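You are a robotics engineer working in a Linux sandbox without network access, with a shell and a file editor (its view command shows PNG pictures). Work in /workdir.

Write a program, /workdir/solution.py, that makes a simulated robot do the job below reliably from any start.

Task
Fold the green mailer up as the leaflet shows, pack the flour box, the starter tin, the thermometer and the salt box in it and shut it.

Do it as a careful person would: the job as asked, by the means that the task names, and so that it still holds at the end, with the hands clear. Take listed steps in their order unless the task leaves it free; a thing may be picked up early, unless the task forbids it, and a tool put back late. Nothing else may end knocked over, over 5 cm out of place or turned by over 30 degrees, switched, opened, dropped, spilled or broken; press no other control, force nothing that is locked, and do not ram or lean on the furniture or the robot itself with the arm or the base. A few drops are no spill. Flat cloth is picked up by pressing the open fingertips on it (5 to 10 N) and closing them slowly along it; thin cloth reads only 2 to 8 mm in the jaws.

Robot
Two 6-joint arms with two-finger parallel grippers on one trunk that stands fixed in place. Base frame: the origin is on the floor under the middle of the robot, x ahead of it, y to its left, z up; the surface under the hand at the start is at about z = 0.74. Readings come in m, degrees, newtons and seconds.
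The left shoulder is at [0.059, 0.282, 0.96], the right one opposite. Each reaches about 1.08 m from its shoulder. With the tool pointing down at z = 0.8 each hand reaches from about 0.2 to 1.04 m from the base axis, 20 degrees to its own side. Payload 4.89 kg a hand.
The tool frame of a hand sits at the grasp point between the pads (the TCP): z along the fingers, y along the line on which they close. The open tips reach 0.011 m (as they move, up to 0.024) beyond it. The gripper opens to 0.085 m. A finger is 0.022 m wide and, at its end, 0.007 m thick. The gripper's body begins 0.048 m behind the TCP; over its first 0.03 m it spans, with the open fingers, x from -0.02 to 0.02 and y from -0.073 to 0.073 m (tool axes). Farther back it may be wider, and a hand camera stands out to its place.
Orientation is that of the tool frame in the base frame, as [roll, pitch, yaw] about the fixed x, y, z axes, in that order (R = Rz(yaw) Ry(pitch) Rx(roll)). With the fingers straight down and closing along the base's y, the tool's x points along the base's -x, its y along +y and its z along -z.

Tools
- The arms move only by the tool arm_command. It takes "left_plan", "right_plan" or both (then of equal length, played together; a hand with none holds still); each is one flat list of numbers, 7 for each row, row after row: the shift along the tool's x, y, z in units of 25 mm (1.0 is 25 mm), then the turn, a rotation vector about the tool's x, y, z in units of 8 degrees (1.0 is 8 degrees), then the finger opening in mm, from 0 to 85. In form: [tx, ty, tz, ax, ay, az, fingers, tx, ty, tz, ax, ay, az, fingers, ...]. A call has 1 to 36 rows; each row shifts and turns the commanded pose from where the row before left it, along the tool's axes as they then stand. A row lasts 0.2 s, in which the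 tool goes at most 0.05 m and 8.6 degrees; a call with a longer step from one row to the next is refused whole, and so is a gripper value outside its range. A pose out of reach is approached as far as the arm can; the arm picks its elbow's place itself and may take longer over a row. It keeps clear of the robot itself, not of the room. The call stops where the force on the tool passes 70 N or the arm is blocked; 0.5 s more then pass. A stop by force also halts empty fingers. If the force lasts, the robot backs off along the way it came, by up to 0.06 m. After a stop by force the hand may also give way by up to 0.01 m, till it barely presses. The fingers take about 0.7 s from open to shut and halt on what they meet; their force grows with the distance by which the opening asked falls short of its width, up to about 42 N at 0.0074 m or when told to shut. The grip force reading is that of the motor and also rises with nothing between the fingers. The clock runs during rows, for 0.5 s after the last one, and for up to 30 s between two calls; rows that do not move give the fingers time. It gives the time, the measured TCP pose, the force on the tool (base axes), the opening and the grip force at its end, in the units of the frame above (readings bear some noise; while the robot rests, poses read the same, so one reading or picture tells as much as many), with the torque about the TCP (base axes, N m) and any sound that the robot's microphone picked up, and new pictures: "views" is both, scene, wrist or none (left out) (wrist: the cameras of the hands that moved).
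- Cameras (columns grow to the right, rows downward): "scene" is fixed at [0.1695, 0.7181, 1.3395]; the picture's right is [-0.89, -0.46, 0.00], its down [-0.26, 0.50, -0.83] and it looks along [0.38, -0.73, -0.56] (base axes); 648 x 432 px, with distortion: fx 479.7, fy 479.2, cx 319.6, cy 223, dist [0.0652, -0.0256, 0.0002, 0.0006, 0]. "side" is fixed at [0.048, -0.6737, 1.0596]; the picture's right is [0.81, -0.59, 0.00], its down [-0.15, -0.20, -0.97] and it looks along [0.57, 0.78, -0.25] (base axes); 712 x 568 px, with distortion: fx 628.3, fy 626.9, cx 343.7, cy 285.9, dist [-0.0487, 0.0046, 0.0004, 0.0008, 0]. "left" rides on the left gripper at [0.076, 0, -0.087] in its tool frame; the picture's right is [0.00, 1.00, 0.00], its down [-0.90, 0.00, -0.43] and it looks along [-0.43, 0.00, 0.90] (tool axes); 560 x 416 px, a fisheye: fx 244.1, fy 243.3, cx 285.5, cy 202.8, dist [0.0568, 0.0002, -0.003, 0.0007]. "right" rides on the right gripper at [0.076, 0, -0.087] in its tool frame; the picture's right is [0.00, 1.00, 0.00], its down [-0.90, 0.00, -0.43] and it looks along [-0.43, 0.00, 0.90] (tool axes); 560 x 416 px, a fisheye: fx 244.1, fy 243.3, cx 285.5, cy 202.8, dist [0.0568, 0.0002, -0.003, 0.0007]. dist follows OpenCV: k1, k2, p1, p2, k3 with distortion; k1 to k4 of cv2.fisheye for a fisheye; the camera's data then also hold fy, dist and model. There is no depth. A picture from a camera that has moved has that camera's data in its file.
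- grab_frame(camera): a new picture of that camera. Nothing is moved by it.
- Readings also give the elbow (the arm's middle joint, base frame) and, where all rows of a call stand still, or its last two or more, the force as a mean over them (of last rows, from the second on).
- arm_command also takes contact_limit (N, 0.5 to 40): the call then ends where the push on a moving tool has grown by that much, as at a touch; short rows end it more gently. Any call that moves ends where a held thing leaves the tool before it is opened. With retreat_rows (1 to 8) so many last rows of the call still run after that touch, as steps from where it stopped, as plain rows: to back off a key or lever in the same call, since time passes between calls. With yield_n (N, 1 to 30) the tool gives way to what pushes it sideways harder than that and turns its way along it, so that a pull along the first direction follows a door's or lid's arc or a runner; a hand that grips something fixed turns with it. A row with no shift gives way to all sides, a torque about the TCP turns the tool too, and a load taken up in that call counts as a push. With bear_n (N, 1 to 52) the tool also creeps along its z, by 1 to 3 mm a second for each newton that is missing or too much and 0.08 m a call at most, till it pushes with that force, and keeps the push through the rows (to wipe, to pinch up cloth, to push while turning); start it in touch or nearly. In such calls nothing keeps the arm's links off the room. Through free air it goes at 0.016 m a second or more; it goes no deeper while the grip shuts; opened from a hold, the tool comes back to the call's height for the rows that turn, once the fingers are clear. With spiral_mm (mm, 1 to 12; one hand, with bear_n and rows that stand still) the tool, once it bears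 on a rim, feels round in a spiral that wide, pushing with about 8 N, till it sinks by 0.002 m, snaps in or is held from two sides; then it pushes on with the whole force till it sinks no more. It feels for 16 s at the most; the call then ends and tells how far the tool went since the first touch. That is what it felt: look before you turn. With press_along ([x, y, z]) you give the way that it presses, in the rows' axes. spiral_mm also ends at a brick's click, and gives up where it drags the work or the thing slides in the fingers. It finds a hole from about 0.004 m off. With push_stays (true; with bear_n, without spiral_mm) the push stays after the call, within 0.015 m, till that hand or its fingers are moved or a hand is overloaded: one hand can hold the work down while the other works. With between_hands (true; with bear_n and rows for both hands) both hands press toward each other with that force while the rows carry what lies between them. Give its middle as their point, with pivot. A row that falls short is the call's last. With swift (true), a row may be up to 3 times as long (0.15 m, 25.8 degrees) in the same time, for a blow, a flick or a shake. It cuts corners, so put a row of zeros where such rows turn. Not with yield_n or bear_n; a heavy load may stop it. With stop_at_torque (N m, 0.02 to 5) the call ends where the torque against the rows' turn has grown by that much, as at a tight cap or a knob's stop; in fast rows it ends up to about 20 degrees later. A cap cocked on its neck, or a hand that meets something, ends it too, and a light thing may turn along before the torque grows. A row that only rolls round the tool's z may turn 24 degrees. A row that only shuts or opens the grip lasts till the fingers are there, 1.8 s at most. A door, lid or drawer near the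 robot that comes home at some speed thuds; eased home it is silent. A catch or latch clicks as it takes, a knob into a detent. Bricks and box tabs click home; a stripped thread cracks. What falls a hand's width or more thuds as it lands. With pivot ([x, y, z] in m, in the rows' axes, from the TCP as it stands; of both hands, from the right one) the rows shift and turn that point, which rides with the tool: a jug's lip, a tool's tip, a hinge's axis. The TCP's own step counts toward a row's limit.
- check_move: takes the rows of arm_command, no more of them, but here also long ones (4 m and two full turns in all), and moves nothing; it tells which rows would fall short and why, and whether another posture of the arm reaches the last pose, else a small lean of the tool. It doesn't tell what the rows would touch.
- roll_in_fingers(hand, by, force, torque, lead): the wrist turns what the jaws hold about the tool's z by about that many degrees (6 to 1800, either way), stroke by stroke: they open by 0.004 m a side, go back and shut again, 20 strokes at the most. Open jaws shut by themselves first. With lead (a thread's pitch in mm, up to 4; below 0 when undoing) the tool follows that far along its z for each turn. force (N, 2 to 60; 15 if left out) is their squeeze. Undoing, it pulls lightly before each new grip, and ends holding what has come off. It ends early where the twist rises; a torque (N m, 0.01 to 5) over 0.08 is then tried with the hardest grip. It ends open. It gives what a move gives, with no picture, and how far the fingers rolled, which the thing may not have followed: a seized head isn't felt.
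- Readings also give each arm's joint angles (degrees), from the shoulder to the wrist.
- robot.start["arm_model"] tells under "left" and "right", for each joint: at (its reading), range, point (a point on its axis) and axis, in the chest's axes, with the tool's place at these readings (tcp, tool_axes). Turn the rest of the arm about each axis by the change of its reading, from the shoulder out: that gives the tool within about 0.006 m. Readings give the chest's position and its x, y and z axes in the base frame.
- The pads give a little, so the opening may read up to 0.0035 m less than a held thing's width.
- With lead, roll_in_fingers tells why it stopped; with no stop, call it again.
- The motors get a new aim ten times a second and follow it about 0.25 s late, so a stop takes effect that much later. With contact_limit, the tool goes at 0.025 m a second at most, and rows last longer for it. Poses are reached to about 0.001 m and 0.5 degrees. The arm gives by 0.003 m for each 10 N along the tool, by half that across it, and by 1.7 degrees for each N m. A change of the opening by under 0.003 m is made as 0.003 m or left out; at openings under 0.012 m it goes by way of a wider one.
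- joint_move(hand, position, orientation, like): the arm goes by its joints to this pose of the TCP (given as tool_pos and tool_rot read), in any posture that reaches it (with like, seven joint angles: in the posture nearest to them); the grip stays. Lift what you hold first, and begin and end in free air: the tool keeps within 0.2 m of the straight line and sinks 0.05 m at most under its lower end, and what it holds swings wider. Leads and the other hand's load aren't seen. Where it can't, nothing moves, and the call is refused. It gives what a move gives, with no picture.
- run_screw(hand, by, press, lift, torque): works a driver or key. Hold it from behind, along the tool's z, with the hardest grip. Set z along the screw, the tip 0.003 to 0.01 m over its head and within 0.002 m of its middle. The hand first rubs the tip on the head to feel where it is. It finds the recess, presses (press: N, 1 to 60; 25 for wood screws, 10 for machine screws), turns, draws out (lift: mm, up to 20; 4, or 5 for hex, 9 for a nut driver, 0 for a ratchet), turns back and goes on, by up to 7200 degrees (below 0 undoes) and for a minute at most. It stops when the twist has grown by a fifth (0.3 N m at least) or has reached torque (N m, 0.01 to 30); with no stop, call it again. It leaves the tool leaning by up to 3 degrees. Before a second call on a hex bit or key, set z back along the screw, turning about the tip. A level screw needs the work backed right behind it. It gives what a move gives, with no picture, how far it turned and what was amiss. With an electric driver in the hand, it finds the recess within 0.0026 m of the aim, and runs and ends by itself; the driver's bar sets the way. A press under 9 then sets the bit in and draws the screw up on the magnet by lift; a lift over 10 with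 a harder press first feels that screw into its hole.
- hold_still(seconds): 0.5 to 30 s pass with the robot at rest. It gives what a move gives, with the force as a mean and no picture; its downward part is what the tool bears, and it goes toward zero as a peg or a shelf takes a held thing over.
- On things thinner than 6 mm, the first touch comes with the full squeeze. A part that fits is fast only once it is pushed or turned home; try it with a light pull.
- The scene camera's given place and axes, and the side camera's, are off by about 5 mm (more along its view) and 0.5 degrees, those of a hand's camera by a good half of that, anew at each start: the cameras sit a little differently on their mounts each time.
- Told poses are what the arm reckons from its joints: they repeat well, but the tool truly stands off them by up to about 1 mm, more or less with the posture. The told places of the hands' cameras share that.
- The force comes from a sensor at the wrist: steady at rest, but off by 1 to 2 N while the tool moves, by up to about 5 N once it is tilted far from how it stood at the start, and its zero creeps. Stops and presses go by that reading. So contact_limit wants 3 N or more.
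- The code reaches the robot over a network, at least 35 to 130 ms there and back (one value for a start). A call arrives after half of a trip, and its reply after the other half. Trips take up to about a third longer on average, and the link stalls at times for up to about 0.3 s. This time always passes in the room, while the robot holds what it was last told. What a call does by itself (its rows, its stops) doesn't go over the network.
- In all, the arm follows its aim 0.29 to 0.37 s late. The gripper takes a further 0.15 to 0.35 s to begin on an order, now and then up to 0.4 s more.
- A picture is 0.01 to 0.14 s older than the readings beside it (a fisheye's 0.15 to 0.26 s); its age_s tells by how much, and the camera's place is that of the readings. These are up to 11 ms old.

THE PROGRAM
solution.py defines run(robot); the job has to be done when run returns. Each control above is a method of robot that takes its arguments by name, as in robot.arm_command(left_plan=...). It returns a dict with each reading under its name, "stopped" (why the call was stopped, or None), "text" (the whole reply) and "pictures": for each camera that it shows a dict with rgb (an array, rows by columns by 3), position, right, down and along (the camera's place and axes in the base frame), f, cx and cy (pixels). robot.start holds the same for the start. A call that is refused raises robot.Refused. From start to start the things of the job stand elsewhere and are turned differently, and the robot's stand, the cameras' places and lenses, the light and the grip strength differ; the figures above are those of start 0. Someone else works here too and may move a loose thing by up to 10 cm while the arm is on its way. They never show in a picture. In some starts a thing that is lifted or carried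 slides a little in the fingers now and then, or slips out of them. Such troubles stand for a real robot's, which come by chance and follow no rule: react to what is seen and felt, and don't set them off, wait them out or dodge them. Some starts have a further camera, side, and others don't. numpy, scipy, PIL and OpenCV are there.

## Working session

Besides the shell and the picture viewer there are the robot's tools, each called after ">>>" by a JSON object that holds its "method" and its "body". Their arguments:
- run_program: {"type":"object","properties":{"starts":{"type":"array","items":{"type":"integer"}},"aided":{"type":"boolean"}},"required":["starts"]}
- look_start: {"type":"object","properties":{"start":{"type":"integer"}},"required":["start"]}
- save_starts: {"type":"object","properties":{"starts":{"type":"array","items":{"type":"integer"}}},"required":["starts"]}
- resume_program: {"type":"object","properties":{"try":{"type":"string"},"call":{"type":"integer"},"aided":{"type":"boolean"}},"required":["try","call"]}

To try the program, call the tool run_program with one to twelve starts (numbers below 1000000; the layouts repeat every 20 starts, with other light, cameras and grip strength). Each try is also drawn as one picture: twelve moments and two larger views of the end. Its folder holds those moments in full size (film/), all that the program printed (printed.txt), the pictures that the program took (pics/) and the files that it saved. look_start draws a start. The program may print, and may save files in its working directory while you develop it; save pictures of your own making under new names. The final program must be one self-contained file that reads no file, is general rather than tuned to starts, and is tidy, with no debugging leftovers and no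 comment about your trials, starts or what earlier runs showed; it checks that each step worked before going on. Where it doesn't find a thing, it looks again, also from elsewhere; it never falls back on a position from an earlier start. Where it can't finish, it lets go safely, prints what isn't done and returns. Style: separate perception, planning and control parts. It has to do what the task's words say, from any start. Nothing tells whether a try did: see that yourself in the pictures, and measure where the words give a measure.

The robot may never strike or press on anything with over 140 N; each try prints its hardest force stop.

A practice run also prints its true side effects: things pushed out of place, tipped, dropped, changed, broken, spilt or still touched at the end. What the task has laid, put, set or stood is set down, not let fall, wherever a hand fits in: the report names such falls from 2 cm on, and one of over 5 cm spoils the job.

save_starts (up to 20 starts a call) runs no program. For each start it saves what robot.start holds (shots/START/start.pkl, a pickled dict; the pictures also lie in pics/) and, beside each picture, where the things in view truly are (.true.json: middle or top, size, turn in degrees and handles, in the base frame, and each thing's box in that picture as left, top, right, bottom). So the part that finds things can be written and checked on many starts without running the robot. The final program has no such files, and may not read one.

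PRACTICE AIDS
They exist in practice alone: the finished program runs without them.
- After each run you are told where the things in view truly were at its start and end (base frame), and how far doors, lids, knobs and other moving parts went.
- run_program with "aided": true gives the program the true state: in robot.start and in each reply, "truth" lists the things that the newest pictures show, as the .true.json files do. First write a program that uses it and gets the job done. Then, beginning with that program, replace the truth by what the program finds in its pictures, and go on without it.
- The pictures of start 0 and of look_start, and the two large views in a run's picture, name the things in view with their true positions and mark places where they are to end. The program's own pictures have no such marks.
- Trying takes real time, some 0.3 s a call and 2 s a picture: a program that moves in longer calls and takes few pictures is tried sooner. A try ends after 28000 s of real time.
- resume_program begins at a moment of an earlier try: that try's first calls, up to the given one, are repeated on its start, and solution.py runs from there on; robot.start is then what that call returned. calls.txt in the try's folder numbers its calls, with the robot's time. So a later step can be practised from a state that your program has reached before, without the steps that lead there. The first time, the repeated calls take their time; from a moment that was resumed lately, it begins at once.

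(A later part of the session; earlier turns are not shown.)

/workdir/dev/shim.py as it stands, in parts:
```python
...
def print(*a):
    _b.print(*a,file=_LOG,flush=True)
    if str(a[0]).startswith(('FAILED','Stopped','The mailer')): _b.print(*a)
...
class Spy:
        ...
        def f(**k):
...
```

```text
truly, parts that move: green mailer left lid wing turns from 90 (shut) to 0 (open) degrees: 0 at the start, -1.4 to 162.4 on the way, 97.3 at the end; green mailer left back ear turns from 90 (shut) to 0 (open) degrees: 0 at the start, -75.5 to 151.8 on the way, 89.5 at the end; green mailer left inner wall turns from 90 (shut) to 0 (open) degrees: 0 at the start, 0 to 109.6 on the way, 87.3 at the end; green mailer left wall top turns from 90 (shut) to 0 (open) degrees: 0 at the start, 0 to 96.2 on the way, 92 at the end; green mailer left outer wall turns from 90 (shut) to 0 (open) degrees: -0 at the start, -0.2 to 89.9 on the way, 89.5 at the end; green mailer right back ear turns from 90 (shut) to 0 (open) degrees: 0 at the start, -75.5 to 150.3 on the way, 89.5 at the end; green mailer right lid wing turns from 90 (shut) to 0 (open) degrees: 0 at the start, 0 to 158.3 on the way, 94 at the end; green mailer right wall top turns from 90 (shut) to 0 (open) degrees: 0 at the start, -0.9 to 98.4 on the way, 89.9 at the end
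FAILED [301] pack: the salt box stands too close to the mailer
The mailer is folded, packed and shut.

start 308: the program ran to its end; ended at 791 s after 377 calls; force stops 0; side effects: none; picture: runs/068_start308/film.png
truly, at the start (base frame, m): green mailer middle [0.596, 0.07, 0.741], turned -94.0 degrees; flour box middle [0.644, 0.379, 0.748], turned 33.0 degrees; green mailer inside top [0.6, 0.069, 0.743], turned -94.0 degrees; starter tin middle [0.761, 0.351, 0.749], turned -107.0 degrees; thermometer middle [0.61, -0.239, 0.748], turned -54.0 degrees; salt box middle [0.779, -0.243, 0.748], turned -149.0 degrees; green mailer right inner wall middle [0.583, -0.116, 0.741], turned to 0.0 degrees (shut 90.0, open 0.0); green mailer right wall top middle [0.585, -0.085, 0.741], turned to 0.0 degrees (shut 90.0, open 0.0); green mailer right outer wall middle [0.588, -0.053, 0.741], turned to -0.0 degrees (shut 90.0, open 0.0); green mailer right back ear middle [0.67, -0.049, 0.741], turned to 0.0 degrees (shut 90.0, open 0.0); green mailer right front ear middle [0.507, -0.038, 0.741], turned to -0.0 degrees (shut 90.0, open 0.0); green mailer right lid wing middle [0.754, -0.045, 0.741], turned to 0.0 degrees (shut 90.0, open 0.0); green mailer left inner wall middle [0.609, 0.256, 0.741], turned to 0.0 degrees (shut 90.0, open 0.0); green mailer left wall top middle [0.607, 0.224, 0.741], turned to 0.0 degrees (shut 90.0, open 0.0); green mailer left outer wall middle [0.605, 0.192, 0.741], turned to -0.0 degrees (shut 90.0, open 0.0); green mailer left front ear middle [0.523, 0.189, 0.741], turned to -0.0 degrees (shut 90.0, open 0.0)
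truly, at the end (base frame, m): green mailer middle [0.596, 0.069, 0.741], turned -96.0 degrees; flour box middle [0.598, 0.103, 0.751], turned -6.0 degrees; green mailer inside top [0.6, 0.068, 0.743], turned -96.0 degrees; starter tin middle [0.599, 0.108, 0.769], turned -107.0 degrees; thermometer middle [0.595, 0.038, 0.751], turned -97.0 degrees; salt box middle [0.594, 0.038, 0.768], turned 174.0 degrees; green mailer right wall top middle [0.586, -0.021, 0.799], turned to 92.0 degrees (shut 90.0, open 0.0); green mailer left wall top middle [0.606, 0.158, 0.799], turned to 91.4 degrees (shut 90.0, open 0.0); green mailer right outer wall middle [0.586, -0.024, 0.771], turned to 89.5 degrees (shut 90.0, open 0.0); green mailer right lid wing middle [0.589, -0.011, 0.777], turned to 96.3 degrees (shut 90.0, open 0.0); green mailer left outer wall middle [0.606, 0.162, 0.771], turned to 89.5 degrees (shut 90.0, open 0.0); green mailer right back ear middle [0.616, -0.024, 0.769], turned to 89.5 degrees (shut 90.0, open 0.0); green mailer left back ear middle [0.636, 0.155, 0.769], turned to 89.5 degrees (shut 90.0, open 0.0); green mailer right inner wall middle [0.587, -0.017, 0.771], turned to 87.3 degrees (shut 90.0, open 0.0); green mailer left lid wing middle [0.606, 0.148, 0.777], turned to 94.8 degrees (shut 90.0, open 0.0); green mailer left inner wall middle [0.605, 0.154, 0.771], turned to 87.9 degrees (shut 90.0, open 0.0)
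truly, parts that move: green mailer right inner wall turns from 90 (shut) to 0 (open) degrees: 0 at the start, 0 to 110.5 on the way, 87.3 at the end; green mailer right wall top turns from 90 (shut) to 0 (open) degrees: 0 at the start, 0 to 99.2 on the way, 92 at the end; green mailer right outer wall turns from 90 (shut) to 0 (open) degrees: -0 at the start, -0 to 90.3 on the way, 89.5 at the end; green mailer right back ear turns from 90 (shut) to 0 (open) degrees: 0 at the start, -75.2 to 150.1 on the way, 89.5 at the end; green mailer right front ear turns from 90 (shut) to 0 (open) degrees: -0 at the start, -66.4 to 150.8 on the way, 89.5 at the end; green mailer right lid wing turns from 90 (shut) to 0 (open) degrees: 0 at the start, 0 to 161.8 on the way, 96.3 at the end; green mailer left inner wall turns from 90 (shut) to 0 (open) degrees: 0 at the start, 0 to 109.9 on the way, 87.9 at the end; green mailer left wall top turns from 90 (shut) to 0 (open) degrees: 0 at the start, -0.8 to 98.4 on the way, 91.4 at the end
The mailer is folded, packed and shut.

start 310: the program ran to its end; ended at 825 s after 394 calls; force stops 0; side effects: none; picture: runs/068_start310/film.png
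truly, at the start (base frame, m): green mailer middle [0.537, -0.068, 0.741], turned -98.0 degrees; flour box middle [0.801, 0.175, 0.748], turned 128.0 degrees; green mailer inside top [0.541, -0.068, 0.743], turned -98.0 degrees; starter tin middle [0.606, 0.343, 0.749], turned -12.0 degrees; thermometer middle [0.689, -0.29, 0.748], turned -23.0 degrees; salt box middle [0.823, -0.267, 0.748], turned -43.0 degrees; green mailer right back ear middle [0.602, -0.191, 0.741], turned to 0.0 degrees (shut 90.0, open 0.0); green mailer right inner wall middle [0.511, -0.252, 0.741], turned to 0.0 degrees (shut 90.0, open 0.0); green mailer right wall top middle [0.515, -0.221, 0.741], turned to 0.0 degrees (shut 90.0, open 0.0); green mailer right outer wall middle [0.52, -0.189, 0.741], turned to -0.0 degrees (shut 90.0, open 0.0); green mailer right lid wing middle [0.686, -0.192, 0.741], turned to 0.0 degrees (shut 90.0, open 0.0); green mailer right front ear middle [0.44, -0.169, 0.741], turned to -0.0 degrees (shut 90.0, open 0.0); green mailer left inner wall middle [0.562, 0.117, 0.741], turned to 0.0 degrees (shut 90.0, open 0.0); green mailer back wall middle [0.619, -0.079, 0.741], turned to -0.0 degrees (shut 90.0, open 0.0); green mailer lid middle [0.7, -0.09, 0.741], turned to -0.0 degrees (shut 90.0, open 0.0); letter h block middle [0.602, -0.475, 0.753], turned -87.0 degrees
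truly, at the end (base frame, m): green mailer middle [0.603, -0.008, 0.741], turned -91.0 degrees; flour box middle [0.607, 0.027, 0.751], turned 179.0 degrees; green mailer inside top [0.607, -0.008, 0.743], turned -91.0 degrees; starter tin middle [0.602, 0.03, 0.769], turned -11.0 degrees; thermometer middle [0.605, -0.038, 0.751], turned -1.0 degrees; salt box middle [0.604, -0.039, 0.768], turned -1.0 degrees; green mailer right wall top middle [0.601, -0.098, 0.799], turned to 92.2 degrees (shut 90.0, open 0.0); green mailer left wall top middle [0.605, 0.082, 0.8], turned to 89.2 degrees (shut 90.0, open 0.0); green mailer right outer wall middle [0.601, -0.101, 0.771], turned to 89.5 degrees (shut 90.0, open 0.0); green mailer right back ear middle [0.631, -0.099, 0.769], turned to 89.5 degrees (shut 90.0, open 0.0); green mailer right lid wing middle [0.602, -0.087, 0.777], turned to 96.6 degrees (shut 90.0, open 0.0); green mailer left outer wall middle [0.605, 0.086, 0.771], turned to 89.5 degrees (shut 90.0, open 0.0); green mailer left back ear middle [0.635, 0.082, 0.769], turned to 89.5 degrees (shut 90.0, open 0.0); green mailer left lid wing middle [0.606, 0.072, 0.777], turned to 94.8 degrees (shut 90.0, open 0.0); green mailer right inner wall middle [0.601, -0.094, 0.771], turned to 87.1 degrees (shut 90.0, open 0.0); green mailer left inner wall middle [0.605, 0.079, 0.771], turned to 90.0 degrees (shut 90.0, open 0.0)
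truly, parts that move: green mailer right back ear turns from 90 (shut) to 0 (open) degrees: 0 at the start, -74.1 to 150.2 on the way, 89.5 at the end; green mailer right inner wall turns from 90 (shut) to 0 (open) degrees: 0 at the start, 0 to 110.4 on the way, 87.1 at the end; green mailer right wall top turns from 90 (shut) to 0 (open) degrees: 0 at the start, 0 to 99.2 on the way, 92.2 at the end; green mailer right outer wall turns from 90 (shut) to 0 (open) degrees: -0 at the start, -0.5 to 90.3 on the way, 89.5 at the end; green mailer right lid wing turns from 90 (shut) to 0 (open) degrees: 0 at the start, 0 to 161.2 on the way, 96.6 at the end; green mailer right front ear turns from 90 (shut) to 0 (open) degrees: -0 at the start, -68.2 to 153.9 on the way, 89.5 at the end; green mailer left inner wall turns from 90 (shut) to 0 (open) degrees: 0 at the start, 0 to 109.2 on the way, 90 at the end; green mailer back wall turns from 90 (shut) to 0 (open) degrees: -0 at the start, -0 to 161.1 on the way, 90.2 at the end
The mailer is folded, packed and shut.

start 313: the program ran to its end; ended at 817 s after 395 calls; force stops 0; side effects: none; picture: runs/068_start313/film.png
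truly, at the start (base frame, m): green mailer middle [0.477, 0.023, 0.741], turned -91.0 degrees; flour box middle [0.673, 0.245, 0.748], turned -170.0 degrees; green mailer inside top [0.481, 0.022, 0.743], turned -91.0 degrees; starter tin middle [0.379, 0.282, 0.749], turned 147.0 degrees; thermometer middle [0.525, -0.288, 0.748], turned 8.0 degrees; salt box middle [0.377, -0.371, 0.748], turned 166.0 degrees; green mailer left lid wing middle [0.643, 0.123, 0.741], turned to 0.0 degrees (shut 90.0, open 0.0); green mailer left back ear middle [0.56, 0.135, 0.741], turned to 0.0 degrees (shut 90.0, open 0.0); green mailer left inner wall middle [0.48, 0.209, 0.741], turned to 0.0 degrees (shut 90.0, open 0.0); green mailer left wall top middle [0.479, 0.177, 0.741], turned to 0.0 degrees (shut 90.0, open 0.0); warmer lid middle [0.637, 0.48, 0.755], turned -90.0 degrees; green mailer left outer wall middle [0.479, 0.145, 0.741], turned to -0.0 degrees (shut 90.0, open 0.0); green mailer right inner wall middle [0.474, -0.164, 0.741], turned to 0.0 degrees (shut 90.0, open 0.0); green mailer right back ear middle [0.557, -0.092, 0.741], turned to 0.0 degrees (shut 90.0, open 0.0); green mailer right wall top middle [0.474, -0.132, 0.741], turned to 0.0 degrees (shut 90.0, open 0.0); green mailer right outer wall middle [0.475, -0.1, 0.741], turned to -0.0 degrees (shut 90.0, open 0.0)
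truly, at the end (base frame, m): green mailer middle [0.595, -0.014, 0.741], turned -87.0 degrees; flour box middle [0.595, 0.021, 0.751], turned -176.0 degrees; green mailer inside top [0.599, -0.014, 0.743], turned -87.0 degrees; starter tin middle [0.595, 0.025, 0.769], turned 147.0 degrees; thermometer middle [0.596, -0.046, 0.751], turned 4.0 degrees; salt box middle [0.595, -0.046, 0.768], turned -176.0 degrees; green mailer right wall top middle [0.601, -0.104, 0.8], turned to 90.0 degrees (shut 90.0, open 0.0); green mailer left wall top middle [0.59, 0.076, 0.799], turned to 92.4 degrees (shut 90.0, open 0.0); green mailer right outer wall middle [0.601, -0.108, 0.771], turned to 89.5 degrees (shut 90.0, open 0.0); green mailer left outer wall middle [0.59, 0.079, 0.771], turned to 89.5 degrees (shut 90.0, open 0.0); green mailer right back ear middle [0.631, -0.102, 0.769], turned to 89.5 degrees (shut 90.0, open 0.0); green mailer right lid wing middle [0.601, -0.094, 0.777], turned to 95.1 degrees (shut 90.0, open 0.0); green mailer left back ear middle [0.62, 0.078, 0.769], turned to 89.5 degrees (shut 90.0, open 0.0); green mailer left lid wing middle [0.592, 0.065, 0.777], turned to 96.5 degrees (shut 90.0, open 0.0); green mailer right inner wall middle [0.6, -0.1, 0.771], turned to 89.2 degrees (shut 90.0, open 0.0); green mailer left inner wall middle [0.591, 0.072, 0.771], turned to 86.9 degrees (shut 90.0, open 0.0)
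truly, parts that move: green mailer left lid wing turns from 90 (shut) to 0 (open) degrees: 0 at the start, 0 to 161 on the way, 96.5 at the end; green mailer left back ear turns from 90 (shut) to 0 (open) degrees: 0 at the start, -75.3 to 154.5 on the way, 89.5 at the end; green mailer left inner wall turns from 90 (shut) to 0 (open) degrees: 0 at the start, 0 to 108.7 on the way, 86.9 at the end; green mailer left wall top turns from 90 (shut) to 0 (open) degrees: 0 at the start, -0.9 to 98.5 on the way, 92.4 at the end; green mailer left outer wall turns from 90 (shut) to 0 (open) degrees: -0 at the start, -0 to 90.4 on the way, 89.5 at the end; green mailer right inner wall turns from 90 (shut) to 0 (open) degrees: 0 at the start, 0 to 110.5 on the way, 89.2 at the end; green mailer right back ear turns from 90 (shut) to 0 (open) degrees: 0 at the start, -75.3 to 148 on the way, 89.5 at the end; green mailer right wall top turns from 90 (shut) to 0 (open) degrees: 0 at the start, 0 to 98.3 on the way, 90 at the end
The mailer is folded, packed and shut.

start 314: the program ran to its end; ended at 851 s after 426 calls; force stops 0; side effects: none; picture: runs/068_start314/film.png
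truly, at the start (base frame, m): green mailer middle [0.577, 0.071, 0.741], turned -100.0 degrees; flour box middle [0.543, 0.403, 0.748], turned -5.0 degrees; green mailer inside top [0.581, 0.071, 0.743], turned -100.0 degrees; starter tin middle [0.758, 0.244, 0.749], turned -105.0 degrees; thermometer middle [0.555, -0.292, 0.748], turned -66.0 degrees; salt box middle [0.713, -0.162, 0.748], turned -177.0 degrees; green mailer left inner wall middle [0.61, 0.255, 0.741], turned to 0.0 degrees (shut 90.0, open 0.0); green mailer left front ear middle [0.517, 0.197, 0.741], turned to -0.0 degrees (shut 90.0, open 0.0); green mailer left wall top middle [0.604, 0.224, 0.741], turned to 0.0 degrees (shut 90.0, open 0.0); green mailer left outer wall middle [0.599, 0.192, 0.741], turned to -0.0 degrees (shut 90.0, open 0.0); green mailer right inner wall middle [0.545, -0.112, 0.741], turned to 0.0 degrees (shut 90.0, open 0.0); post cap middle [0.517, 0.504, 0.746], turned -90.0 degrees; green mailer right wall top middle [0.55, -0.081, 0.741], turned to 0.0 degrees (shut 90.0, open 0.0); green mailer left back ear middle [0.678, 0.169, 0.741], turned to 0.0 degrees (shut 90.0, open 0.0); green mailer front wall middle [0.496, 0.086, 0.741], turned to 0.0 degrees (shut 90.0, open 0.0); green mailer right back ear middle [0.638, -0.055, 0.741], turned to 0.0 degrees (shut 90.0, open 0.0)
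truly, at the end (base frame, m): green mailer middle [0.574, 0.032, 0.741], turned -91.0 degrees; flour box middle [0.576, 0.066, 0.751], turned -1.0 degrees; green mailer inside top [0.578, 0.032, 0.743], turned -91.0 degrees; starter tin middle [0.574, 0.07, 0.769], turned -105.0 degrees; thermometer middle [0.575, 0.001, 0.751], turned -92.0 degrees; salt box middle [0.573, 0.0, 0.768], turned 179.0 degrees; green mailer right wall top middle [0.572, -0.058, 0.799], turned to 92.1 degrees (shut 90.0, open 0.0); green mailer left wall top middle [0.575, 0.122, 0.8], turned to 90.4 degrees (shut 90.0, open 0.0); green mailer right outer wall middle [0.572, -0.061, 0.771], turned to 89.5 degrees (shut 90.0, open 0.0); green mailer right back ear middle [0.602, -0.058, 0.769], turned to 89.5 degrees (shut 90.0, open 0.0); green mailer left outer wall middle [0.575, 0.126, 0.771], turned to 89.5 degrees (shut 90.0, open 0.0); green mailer right lid wing middle [0.574, -0.047, 0.777], turned to 96.3 degrees (shut 90.0, open 0.0); green mailer left back ear middle [0.606, 0.122, 0.769], turned to 89.5 degrees (shut 90.0, open 0.0); green mailer left lid wing middle [0.577, 0.112, 0.777], turned to 96.0 degrees (shut 90.0, open 0.0); green mailer right inner wall middle [0.572, -0.054, 0.771], turned to 87.2 degrees (shut 90.0, open 0.0); green mailer left inner wall middle [0.575, 0.119, 0.771], turned to 88.9 degrees (shut 90.0, open 0.0)
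truly, parts that move: green mailer left inner wall turns from 90 (shut) to 0 (open) degrees: 0 at the start, 0 to 109.5 on the way, 88.9 at the end; green mailer left front ear turns from 90 (shut) to 0 (open) degrees: -0 at the start, -67.1 to 146 on the way, 89.5 at the end; green mailer left wall top turns from 90 (shut) to 0 (open) degrees: 0 at the start, -0.9 to 98.1 on the way, 90.4 at the end; green mailer left outer wall turns from 90 (shut) to 0 (open) degrees: -0 at the start, -0.1 to 89.9 on the way, 89.5 at the end; green mailer right inner wall turns from 90 (shut) to 0 (open) degrees: 0 at the start, 0 to 109.5 on the way, 87.2 at the end; green mailer right wall top turns from 90 (shut) to 0 (open) degrees: 0 at the start, 0 to 99.2 on the way, 92.1 at the end; green mailer left back ear turns from 90 (shut) to 0 (open) degrees: 0 at the start, -75.6 to 151.8 on the way, 89.5 at the end; green mailer front wall turns from 90 (shut) to 0 (open) degrees: 0 at the start, 0 to 159.2 on the way, 89.6 at the end
FAILED [325] pack: the salt box stands too close to the mailer
The mailer is folded, packed and shut.

start 316: the program ran to its end; ended at 866 s after 414 calls; force stops 1, the hardest at 70 N; side effects: none; picture: runs/068_start316/film.png
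truly, at the start (base frame, m): green mailer middle [0.692, -0.007, 0.741], turned -121.0 degrees; flour box middle [0.653, 0.217, 0.748], turned -10.0 degrees; green mailer inside top [0.696, -0.009, 0.743], turned -121.0 degrees; starter tin middle [0.57, 0.33, 0.749], turned 137.0 degrees; thermometer middle [0.606, -0.296, 0.748], turned 50.0 degrees; salt box middle [0.783, -0.337, 0.748], turned -45.0 degrees; green mailer right inner wall middle [0.597, -0.167, 0.741], turned to 0.0 degrees (shut 90.0, open 0.0); green mailer right wall top middle [0.614, -0.14, 0.741], turned to 0.0 degrees (shut 90.0, open 0.0); green mailer right back ear middle [0.705, -0.146, 0.741], turned to 0.0 degrees (shut 90.0, open 0.0); green mailer right outer wall middle [0.63, -0.112, 0.741], turned to -0.0 degrees (shut 90.0, open 0.0); letter s block middle [0.587, -0.52, 0.753], turned -82.0 degrees; green mailer right lid wing middle [0.782, -0.179, 0.741], turned to 0.0 degrees (shut 90.0, open 0.0); letter h block middle [0.652, -0.525, 0.753], turned -87.0 degrees; post cap middle [0.567, 0.404, 0.746], turned -90.0 degrees; letter o block middle [0.722, -0.515, 0.753], turned -170.0 degrees; green mailer right front ear middle [0.564, -0.063, 0.741], turned to -0.0 degrees (shut 90.0, open 0.0)
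truly, at the end (base frame, m): green mailer middle [0.624, -0.009, 0.741], turned -92.0 degrees; flour box middle [0.626, 0.026, 0.751], turned -2.0 degrees; green mailer inside top [0.628, -0.009, 0.743], turned -92.0 degrees; starter tin middle [0.624, 0.03, 0.769], turned 149.0 degrees; thermometer middle [0.625, -0.04, 0.751], turned 89.0 degrees; salt box middle [0.626, -0.041, 0.768], turned -2.0 degrees; green mailer right wall top middle [0.621, -0.099, 0.799], turned to 92.2 degrees (shut 90.0, open 0.0); green mailer left wall top middle [0.626, 0.081, 0.8], turned to 87.8 degrees (shut 90.0, open 0.0); green mailer right outer wall middle [0.621, -0.103, 0.771], turned to 89.5 degrees (shut 90.0, open 0.0); green mailer left outer wall middle [0.626, 0.084, 0.771], turned to 89.5 degrees (shut 90.0, open 0.0); green mailer right back ear middle [0.651, -0.1, 0.769], turned to 89.5 degrees (shut 90.0, open 0.0); green mailer right lid wing middle [0.623, -0.089, 0.777], turned to 97.0 degrees (shut 90.0, open 0.0); green mailer left back ear middle [0.656, 0.08, 0.769], turned to 89.5 degrees (shut 90.0, open 0.0); green mailer left lid wing middle [0.627, 0.071, 0.777], turned to 95.3 degrees (shut 90.0, open 0.0); green mailer right inner wall middle [0.621, -0.096, 0.771], turned to 87.1 degrees (shut 90.0, open 0.0); green mailer left inner wall middle [0.626, 0.077, 0.771], turned to 91.5 degrees (shut 90.0, open 0.0)
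truly, parts that move: green mailer right inner wall turns from 90 (shut) to 0 (open) degrees: 0 at the start, 0 to 110.4 on the way, 87.1 at the end; green mailer right wall top turns from 90 (shut) to 0 (open) degrees: 0 at the start, -0.1 to 99.1 on the way, 92.2 at the end; green mailer right back ear turns from 90 (shut) to 0 (open) degrees: 0 at the start, -73.5 to 151.2 on the way, 89.5 at the end; green mailer right outer wall turns from 90 (shut) to 0 (open) degrees: -0 at the start, -0 to 90.2 on the way, 89.5 at the end; green mailer right lid wing turns from 90 (shut) to 0 (open) degrees: 0 at the start, 0 to 162 on the way, 97 at the end; green mailer right front ear turns from 90 (shut) to 0 (open) degrees: -0 at the start, -69.5 to 148.4 on the way, 89.5 at the end; green mailer left inner wall turns from 90 (shut) to 0 (open) degrees: 0 at the start, 0 to 109.6 on the way, 91.5 at the end; green mailer left wall top turns from 90 (shut) to 0 (open) degrees: 0 at the start, -0.8 to 98.1 on the way, 87.8 at the end
FAILED [36] crease_front: the arm was stopped: stopped in row 6 (right hand): the force on the tool passed its limit at 70 N (the readings are from after the stop); the commanded pose is now the measured one
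The mailer is folded, packed and shut.

start 317: the program ran to its end; ended at 872 s after 446 calls; force stops 0; side effects: none; picture: runs/068_start317/film.png
truly, at the start (base frame, m): green mailer middle [0.584, -0.083, 0.741], turned -56.0 degrees; flour box middle [0.76, 0.234, 0.748], turned 91.0 degrees; green mailer inside top [0.588, -0.081, 0.743], turned -56.0 degrees; starter tin middle [0.545, 0.413, 0.749], turned -149.0 degrees; thermometer middle [0.519, -0.391, 0.748], turned 59.0 degrees; salt box middle [0.799, -0.161, 0.748], turned -126.0 degrees; green mailer right wall top middle [0.671, -0.212, 0.741], turned to 0.0 degrees (shut 90.0, open 0.0); green mailer right outer wall middle [0.653, -0.185, 0.741], turned to -0.0 degrees (shut 90.0, open 0.0); green mailer right front ear middle [0.58, -0.223, 0.741], turned to -0.0 degrees (shut 90.0, open 0.0); green mailer right inner wall middle [0.689, -0.238, 0.741], turned to 0.0 degrees (shut 90.0, open 0.0); green mailer left inner wall middle [0.48, 0.071, 0.741], turned to 0.0 degrees (shut 90.0, open 0.0); green mailer right back ear middle [0.716, -0.132, 0.741], turned to 0.0 degrees (shut 90.0, open 0.0); green mailer left wall top middle [0.498, 0.045, 0.741], turned to 0.0 degrees (shut 90.0, open 0.0); green mailer front wall middle [0.516, -0.13, 0.741], turned to 0.0 degrees (shut 90.0, open 0.0); green mailer left back ear middle [0.588, 0.056, 0.741], turned to 0.0 degrees (shut 90.0, open 0.0); green mailer left lid wing middle [0.663, 0.094, 0.741], turned to 0.0 degrees (shut 90.0, open 0.0)
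truly, at the end (base frame, m): green mailer middle [0.591, -0.003, 0.741], turned -90.0 degrees; flour box middle [0.592, 0.03, 0.751], turned -180.0 degrees; green mailer inside top [0.595, -0.003, 0.743], turned -90.0 degrees; starter tin middle [0.591, 0.034, 0.769], turned -91.0 degrees; thermometer middle [0.591, -0.035, 0.751], turned 90.0 degrees; salt box middle [0.591, -0.036, 0.768], turned -180.0 degrees; green mailer left wall top middle [0.592, 0.087, 0.8], turned to 88.8 degrees (shut 90.0, open 0.0); green mailer right wall top middle [0.591, -0.094, 0.8], turned to 88.6 degrees (shut 90.0, open 0.0); green mailer left outer wall middle [0.592, 0.09, 0.771], turned to 89.5 degrees (shut 90.0, open 0.0); green mailer left lid wing middle [0.593, 0.076, 0.777], turned to 96.6 degrees (shut 90.0, open 0.0); green mailer right outer wall middle [0.591, -0.097, 0.771], turned to 89.5 degrees (shut 90.0, open 0.0); green mailer left back ear middle [0.622, 0.087, 0.769], turned to 89.5 degrees (shut 90.0, open 0.0); green mailer right lid wing middle [0.593, -0.083, 0.777], turned to 96.0 degrees (shut 90.0, open 0.0); green mailer right back ear middle [0.621, -0.094, 0.769], turned to 89.5 degrees (shut 90.0, open 0.0); green mailer left inner wall middle [0.592, 0.083, 0.771], turned to 90.5 degrees (shut 90.0, open 0.0); green mailer right inner wall middle [0.591, -0.09, 0.771], turned to 90.7 degrees (shut 90.0, open 0.0)
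truly, parts that move: green mailer right wall top turns from 90 (shut) to 0 (open) degrees: 0 at the start, -0.8 to 98.4 on the way, 88.6 at the end; green mailer right outer wall turns from 90 (shut) to 0 (open) degrees: -0 at the start, -0 to 90.3 on the way, 89.5 at the end; green mailer right front ear turns from 90 (shut) to 0 (open) degrees: -0 at the start, -67.8 to 147.4 on the way, 89.5 at the end; green mailer right inner wall turns from 90 (shut) to 0 (open) degrees: 0 at the start, 0 to 109.4 on the way, 90.7 at the end; green mailer left inner wall turns from 90 (shut) to 0 (open) degrees: 0 at the start, 0 to 110.9 on the way, 90.5 at the end; green mailer right back ear turns from 90 (shut) to 0 (open) degrees: 0 at the start, -74.3 to 151.5 on the way, 89.5 at the end; green mailer left wall top turns from 90 (shut) to 0 (open) degrees: 0 at the start, 0 to 98.2 on the way, 88.8 at the end; green mailer front wall turns from 90 (shut) to 0 (open) degrees: 0 at the start, 0 to 159.4 on the way, 89.6 at the end
FAILED [319] pack: the salt box is not to be seen within reach
FAILED [331] pack: the salt box stands too close to the mailer
The mailer is folded, packed and shut.

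start 319: the program ran to its end; ended at 840 s after 398 calls; force stops 0; side effects: none; picture: runs/068_start319/film.png
truly, at the start (base frame, m): green mailer middle [0.503, 0.104, 0.741], turned -102.0 degrees; flour box middle [0.435, 0.333, 0.748], turned 108.0 degrees; green mailer inside top [0.507, 0.103, 0.743], turned -102.0 degrees; starter tin middle [0.75, 0.279, 0.749], turned 108.0 degrees; thermometer middle [0.598, -0.178, 0.748], turned 80.0 degrees; salt box middle [0.52, -0.199, 0.748], turned -40.0 degrees; green mailer left inner wall middle [0.542, 0.287, 0.741], turned to 0.0 degrees (shut 90.0, open 0.0); green mailer left back ear middle [0.607, 0.199, 0.741], turned to 0.0 degrees (shut 90.0, open 0.0); green mailer left wall top middle [0.535, 0.256, 0.741], turned to 0.0 degrees (shut 90.0, open 0.0); green mailer left lid wing middle [0.686, 0.171, 0.741], turned to 0.0 degrees (shut 90.0, open 0.0); green mailer left outer wall middle [0.529, 0.224, 0.741], turned to -0.0 degrees (shut 90.0, open 0.0); warmer lid middle [0.687, 0.53, 0.755], turned -90.0 degrees; green mailer left front ear middle [0.447, 0.232, 0.741], turned to -0.0 degrees (shut 90.0, open 0.0); green mailer right lid wing middle [0.643, -0.031, 0.741], turned to 0.0 degrees (shut 90.0, open 0.0); green mailer back wall middle [0.585, 0.087, 0.741], turned to -0.0 degrees (shut 90.0, open 0.0); green mailer right back ear middle [0.56, -0.024, 0.741], turned to 0.0 degrees (shut 90.0, open 0.0)
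truly, at the end (base frame, m): green mailer middle [0.607, 0.003, 0.741], turned -91.0 degrees; flour box middle [0.605, 0.042, 0.751], turned 178.0 degrees; green mailer inside top [0.611, 0.003, 0.743], turned -91.0 degrees; starter tin middle [0.605, 0.044, 0.769], turned 112.0 degrees; thermometer middle [0.606, -0.025, 0.751], turned 89.0 degrees; salt box middle [0.606, -0.031, 0.768], turned -2.0 degrees; green mailer right wall top middle [0.605, -0.087, 0.799], turned to 91.9 degrees (shut 90.0, open 0.0); green mailer left wall top middle [0.609, 0.093, 0.8], turned to 89.1 degrees (shut 90.0, open 0.0); green mailer right outer wall middle [0.605, -0.09, 0.771], turned to 89.5 degrees (shut 90.0, open 0.0); green mailer right back ear middle [0.635, -0.088, 0.769], turned to 89.5 degrees (shut 90.0, open 0.0); green mailer right lid wing middle [0.606, -0.077, 0.776], turned to 95.7 degrees (shut 90.0, open 0.0); green mailer left outer wall middle [0.609, 0.097, 0.771], turned to 89.5 degrees (shut 90.0, open 0.0); green mailer right inner wall middle [0.605, -0.083, 0.771], turned to 87.4 degrees (shut 90.0, open 0.0); green mailer left back ear middle [0.639, 0.093, 0.769], turned to 89.5 degrees (shut 90.0, open 0.0); green mailer left lid wing middle [0.61, 0.083, 0.776], turned to 96.4 degrees (shut 90.0, open 0.0); green mailer left inner wall middle [0.609, 0.09, 0.771], turned to 90.2 degrees (shut 90.0, open 0.0)
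truly, parts that move: green mailer left inner wall turns from 90 (shut) to 0 (open) degrees: 0 at the start, 0 to 108.6 on the way, 90.2 at the end; green mailer left back ear turns from 90 (shut) to 0 (open) degrees: 0 at the start, -74.9 to 150.4 on the way, 89.5 at the end; green mailer left wall top turns from 90 (shut) to 0 (open) degrees: 0 at the start, -0.8 to 98.1 on the way, 89.1 at the end; green mailer left lid wing turns from 90 (shut) to 0 (open) degrees: 0 at the start, 0 to 161.2 on the way, 96.4 at the end; green mailer left outer wall turns from 90 (shut) to 0 (open) degrees: -0 at the start, -0 to 89.8 on the way, 89.5 at the end; green mailer left front ear turns from 90 (shut) to 0 (open) degrees: -0 at the start, -68.9 to 143.2 on the way, 89.5 at the end; green mailer right lid wing turns from 90 (shut) to 0 (open) degrees: 0 at the start, 0 to 160.2 on the way, 95.7 at the end; green mailer back wall turns from 90 (shut) to 0 (open) degrees: -0 at the start, -0 to 161.3 on the way, 90.7 at the end
The mailer is folded, packed and shut.
```

```bash
cd /workdir; ./lg 068_start316 27 58 | cut -c1-170; echo; ./lg 068_start317 300 345 | grep -v "^check" | cut -c1-150; grep -h -A3 "crease_front 11.5" runs/06[78]*/log.txt | grep "^ *\[30\]" | cut -c1-80
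```

```text
LOOK [27] t38 q [0.96] at 692.9 -6.4 -30.7  |
DO [27] crease_front 11.5
[28] r [ 5.1  1.4 48.2] F[ 0.7 -1.3 -1.2] g85.3
[29] r [ 5.   0.9 23.5] F[ 0.2 -1.4 -1.6] g85.3
[30] r [ 5.2  1.3 16.3] F[-7.2 -7.8 33.4] g85.7
[33] l [-132.8    1.7   30.3] F[-0.4 -0.1 -0.8] g50.3
[34] l [-132.8    1.8   22.3] F[-0.2 -0.2  0.1] g50.3
[36]  stopped in row 6 (right hand): the force on the tool passed its limit
[36] l [-123.6    2.4   21.7] F[1.2 0.2 0.2] g50.3
FAILED [36] crease_front: the arm was stopped: stopped in row 6 (right hand): the force on the tool passed its limit at 70 N (the readings are from after the stop); the c
[37] l [-123.5    4.2  111.5] F[-0.2 -0.1  0.4] g50.3
[38] r [ 6.1  1.8 27.2] F[ 0.5 -1.8 -1.9] g85.3
[39] r [ 42.6   2.4 117.7] F[ 0.1 -1.3 -2.1] g85.3
[40] l [-60.9 215.  250.2] F[ 1.3 -1.1 -0.1] g20.4 r [  30.4 -215.1  247.1] F[ 0.1 -1.1 -0.8] g20.1
LOOK [43] t64 q [0.96] at 695.0 -7.2 -31.2  |
DO [43] crease_front 12.5
[44] r [ 5.6  0.7 48.7] F[ 0.5 -1.2 -1.2] g85.3
[45] r [ 5.8  0.7 23. ] F[ 0.5 -1.6 -1.5] g85.3
[46] r [ 5.8  1.1 16.3] F[-7.5 -8.4 34.3] g85.7
[49] l [-134.1    1.2   29.9] F[-0.3 -0.2 -0.6] g50.3
[50] l [-134.     1.    21.7] F[ 0.2 -0.5 -0.4] g50.3
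[52] l [-124.4    1.8   21.8] F[-8.8  2.   0. ] g50.3
[53] l [-124.1    1.9   21.8] F[-10.7   1.6   0.9] g50.3
[54] l [-123.4    1.9   21.7] F[-12.5   2.8   1.2] g50.7
[55] l [-122.    -3.7   25. ] F[-9.2  2.1 -1.8] g49.6
[56] l [-86.7   0.1  59.8] F[-7.7 -0.1  0.2] g50.3
[57] l [-133.9   40.7  135.7] F[-3.1  1.5 -0.6] g50.3
[58] r [ 8.6  1.1 16.6] F[ 4.2 -1.1  8.8] g85.7

[302] r [  51.8 -458.3  261.2] F[ 1.9 -0.   0.3] g85.1
sight salt box span (320, 300): None true None
sight salt box span (320, 300): None true None
[305] l [ 49.9 289.5 259.8] F[ 0.6  0.3 -1. ] g85.1
sight salt box span (320, 300): None true None
[308] l [ 50.3 370.2 259.8] F[-0.4  0.  -1.5] g85.1
sight salt box span (320, 300): None true None
[311] l [-69.8 329.9 260. ] F[ 0.5  0.3 -0.9] g85.1
sight salt box span (320, 300): None true None
[314] l [150.4 330.5 260.4] F[-0.3  0.4 -0.8] g85.1
sight salt box span (320, 300): None true None
[317] l [ 50.3 460.  259.9] F[ 0.   0.5 -0.5] g85.1
sight salt box span (320, 300): None true None
FAILED [319] pack: the salt box is not to be seen within reach
[320] l [ 30.4 214.7 249.8] F[-0.6  0.6 -0.7] g20.1 r [  30.9 -214.8  250.4] F[ 2.2 -0.1 -0.4] g20.1
LOOK [323] t606 q [0.73] at 595.0 -4.9 1.5  | F=93 B=90 lfe=90 lbe=90 lo=90 lt=90 li=90 rfe=90 rbe=90 ro=90 rt=90 ri=90
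DO [323] pack salt box
sight salt box span (320, 300): (array([-253.3,  -62.6]), 112) true None
sight salt box span (320, 300): (array([-253.3,  -62.6]), 112) true None
DO [323] slide 1
[324] l [ 30.8 214.6 249.8] F[-0.5  0.7 -0.7] g20.1
[326] l [-54.9  40.5 111.5] F[ 0.   0.8 -0.3] g26.1
[327] l [-54.3  31.7  67.4] F[ 0.6  1.  -0.6] g25.7
[328] l [-54.3  31.7  67.5] F[-0.3  1.4  0.9] g2.6
[331] l [-51.2 133.2  67.6] F[ 0.3 -1.5  3.8] g2.6 r [  26.9 -115.5  249.5] F[1.2 0.7 0.1] g20.1
FAILED [331] pack: the salt box stands too close to the mailer
[332] l [-55.   32.   67.6] F[ 0.6 -0.5 -0.3] g26.1
[333] l [-54.5  45.7 129.9] F[ 0.7  0.7 -0.6] g26.1
[334] l [ 30.1 215.3 250.5] F[ 0.1  0.6 -0.9] g20.1
LOOK [337] t631 q [0.75] at 593.9 96.0 0.2  | F=91 B=90 lfe=90 lbe=90 lo=90 lt=90 li=90 rfe=90 rbe=90 ro=90 rt=90 ri=90
DO [337] pack salt box
sight salt box span (320, 300): None true None
[338] r [  50.3 -289.5  260.3] F[ 2.3  1.2 -1. ] g85.1
sight salt box span (320, 300): (array([ 204.7, -257. ]), 54) true None
[342] r [ 200.9 -260.6  138.6] F[-0.1  0.7  0.8] g60.4
sight salt box span 25: (array([ 204.6, -258.5]), 54) true None
     [30] r [ 5.5  0.8 17.1] F[-10.   -6.3  31.8] g85.7
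     [30] l [ 4.9 -0.7 16.8] F[-9.9  6.7 33.6] g85.7
     [30] r [ 5.2  0.9 16.5] F[-7.7 -7.7 34.2] g85.5
     [30] l [ 4.7 -1.  16.6] F[-10.3   3.8  34.1] g85.7
     [30] l [ 5.6 -0.9 15.9] F[-6.   7.9 32.8] g85.7
     [30] r [ 5.2  0.8 16.5] F[-10.6  -5.7  35.3] g85.6
     [30] l [ 5.8 -0.9 16.1] F[-8.9  5.4 34.6] g85.6
     [30] r [ 5.2  0.4 16.9] F[-9.2 -4.7 34.1] g85.7
     [30] r [ 5.8  0.4 15.8] F[-6.1 -5.9 33.3] g85.4
     [30] l [ 5.  -0.9 16.7] F[-5.   8.1 34.9] g85.6
     [30] l [ 5.6 -0.4 17. ] F[-7.6  4.1 35. ] g85.6
     [30] r [ 5.3  0.7 17. ] F[-9.7 -5.3 35.3] g85.8
     [30] l [ 5.4 -0.5 16.6] F[-8.   4.4 33.1] g85.5
     [30] r [ 5.9  0.9 16.4] F[-8.8 -6.2 32.8] g85.6
     [30] r [ 5.8  0.8 15.7] F[-8.7 -3.9 34.5] g85.6
     [30] r [ 5.4  0.7 16.4] F[-9.6 -4.7 33.6] g85.6
     [30] r [ 5.4  1.5 16.6] F[-11.1  -5.1  35.2] g85.5
     [30] r [ 5.2  1.3 16.3] F[-7.2 -7.8 33.4] g85.7
     [30] l [ 5.5 -0.8 15.9] F[-4.   7.4 34.3] g85.5
     [30] r [ 4.9  0.3 17.7] F[-9.3 -6.  33.3] g85.6
```

```bash
cd /workdir && grep -n "sight salt\|DO\|LOOK" runs/068_start317/log.txt | sed -n 1,22p | cut -c1-130; ls runs/068_start317/pics | grep png | awk -F_ '$1>=325 && $1<=400' | tr '\n' ' '
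```

```text
2:LOOK [4] t4 q [0.83] at 582.2 -87.0 34.4  | 
9:LOOK [13] t16 q [0.81] at 582.4 -86.8 34.4  | 
21:   sight salt box span (320, 300): None true None
22:   sight salt box span (320, 300): None true None
24:LOOK [27] t37 q [0.96] at 583.8 -84.4 34.4  | 
26:DO [27] crease_front 11.5
40:LOOK [46] t70 q [0.96] at 585.0 -83.8 34.4  | F=34
42:DO [46] crease_back
55:LOOK [65] t110 q [0.91] at 585.1 -85.1 35.0  | F=37 B=38
57:DO [65] raise_wall back 1
70:LOOK [82] t162 q [0.83] at 585.2 -86.1 35.3  | F=36 B=98 lbe=-38 rbe=-38
72:DO [82] raise_wall front 1
84:LOOK [98] t211 q [0.74] at 589.7 -84.8 34.7  | F=97 B=98 lfe=-38 lbe=-38 rfe=-38 rbe=-38
86:DO [98] slide_into_reach
94:   sight salt box span (320, 300): None true None
95:   sight salt box span (320, 300): None true None
96:DO [102] slide -1
105:LOOK [116] t240 q [0.77] at 602.2 -4.6 0.4  | F=90 B=96 lfe=-38 lbe=-38 rfe=-38 rbe=-38
107:DO [116] fold_ears 1
119:LOOK [134] t285 q [0.86] at 600.8 -4.3 0.7  | F=91 B=82 lfe=80 lbe=80 rfe=-38 rbe=-38
121:DO [134] fold_ears -1
133:LOOK [152] t330 q [0.86] at 598.3 -4.4 0.9  | F=91 B=81 lfe=80 lbe=80 rfe=80 rbe=80
330_left.png 331_right.png 334_right.png 337_right.png 340_right.png 343_right.png 346_right.png 349_left.png 352_left.png 356_left.png 359_left.png 362_left.png 365_left.png 366_right.png 373_right.png 380_left.png 381_right.png 384_right.png 388_right.png 392_right.png 399_left.png 
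```

```bash
cd /workdir && ls runs/068_start317/pics | grep png | head -24 | tr '\n' ' '; python3 - <<'E'
from PIL import Image
import glob
d='runs/068_start317/pics/'
L=sorted(f.split('/')[-1][:-4] for f in glob.glob(d+'*right.png'))
print(L)
names=[L[2],L[3],'331_right','334_right','343_right','366_right']
ims=[Image.open(d+n+'.png') for n in names]
W,H=ims[0].size
s=Image.new('RGB',(W*3,H*2))
for i,m in enumerate(ims): s.paste(m,((i%3)*W,(i//3)*H))
s.save('tmp/a.png'); print(names)
E
```

```text
000_left.png 000_right.png 000_scene.png 000_side.png 003_left.png 004_right.png 014_left.png 015_right.png 019_left.png 025_right.png 031_left.png 032_right.png 038_right.png 056_left.png 057_right.png 063_right.png 080_left.png 081_right.png 087_left.png 101_left.png 102_right.png 108_left.png 121_left.png 122_right.png ['000_right', '004_right', '015_right', '025_right', '032_right', '038_right', '057_right', '063_right', '081_right', '102_right', '122_right', '126_right', '142_right', '163_right', '169_right', '184_right', '200_right', '227_right', '232_right', '253_right', '272_right', '282_right', '297_right', '306_right', '310_right', '314_right', '331_right', '334_right', '337_right', '340_right', '343_right', '346_right', '366_right', '373_right', '381_right', '384_right', '388_right', '392_right', '408_right', '422_right', '438_right', '443_right', '453_right', '469_right', '484_right', '487_right', '496_right']
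['015_right', '025_right', '331_right', '334_right', '343_right', '366_right']
```

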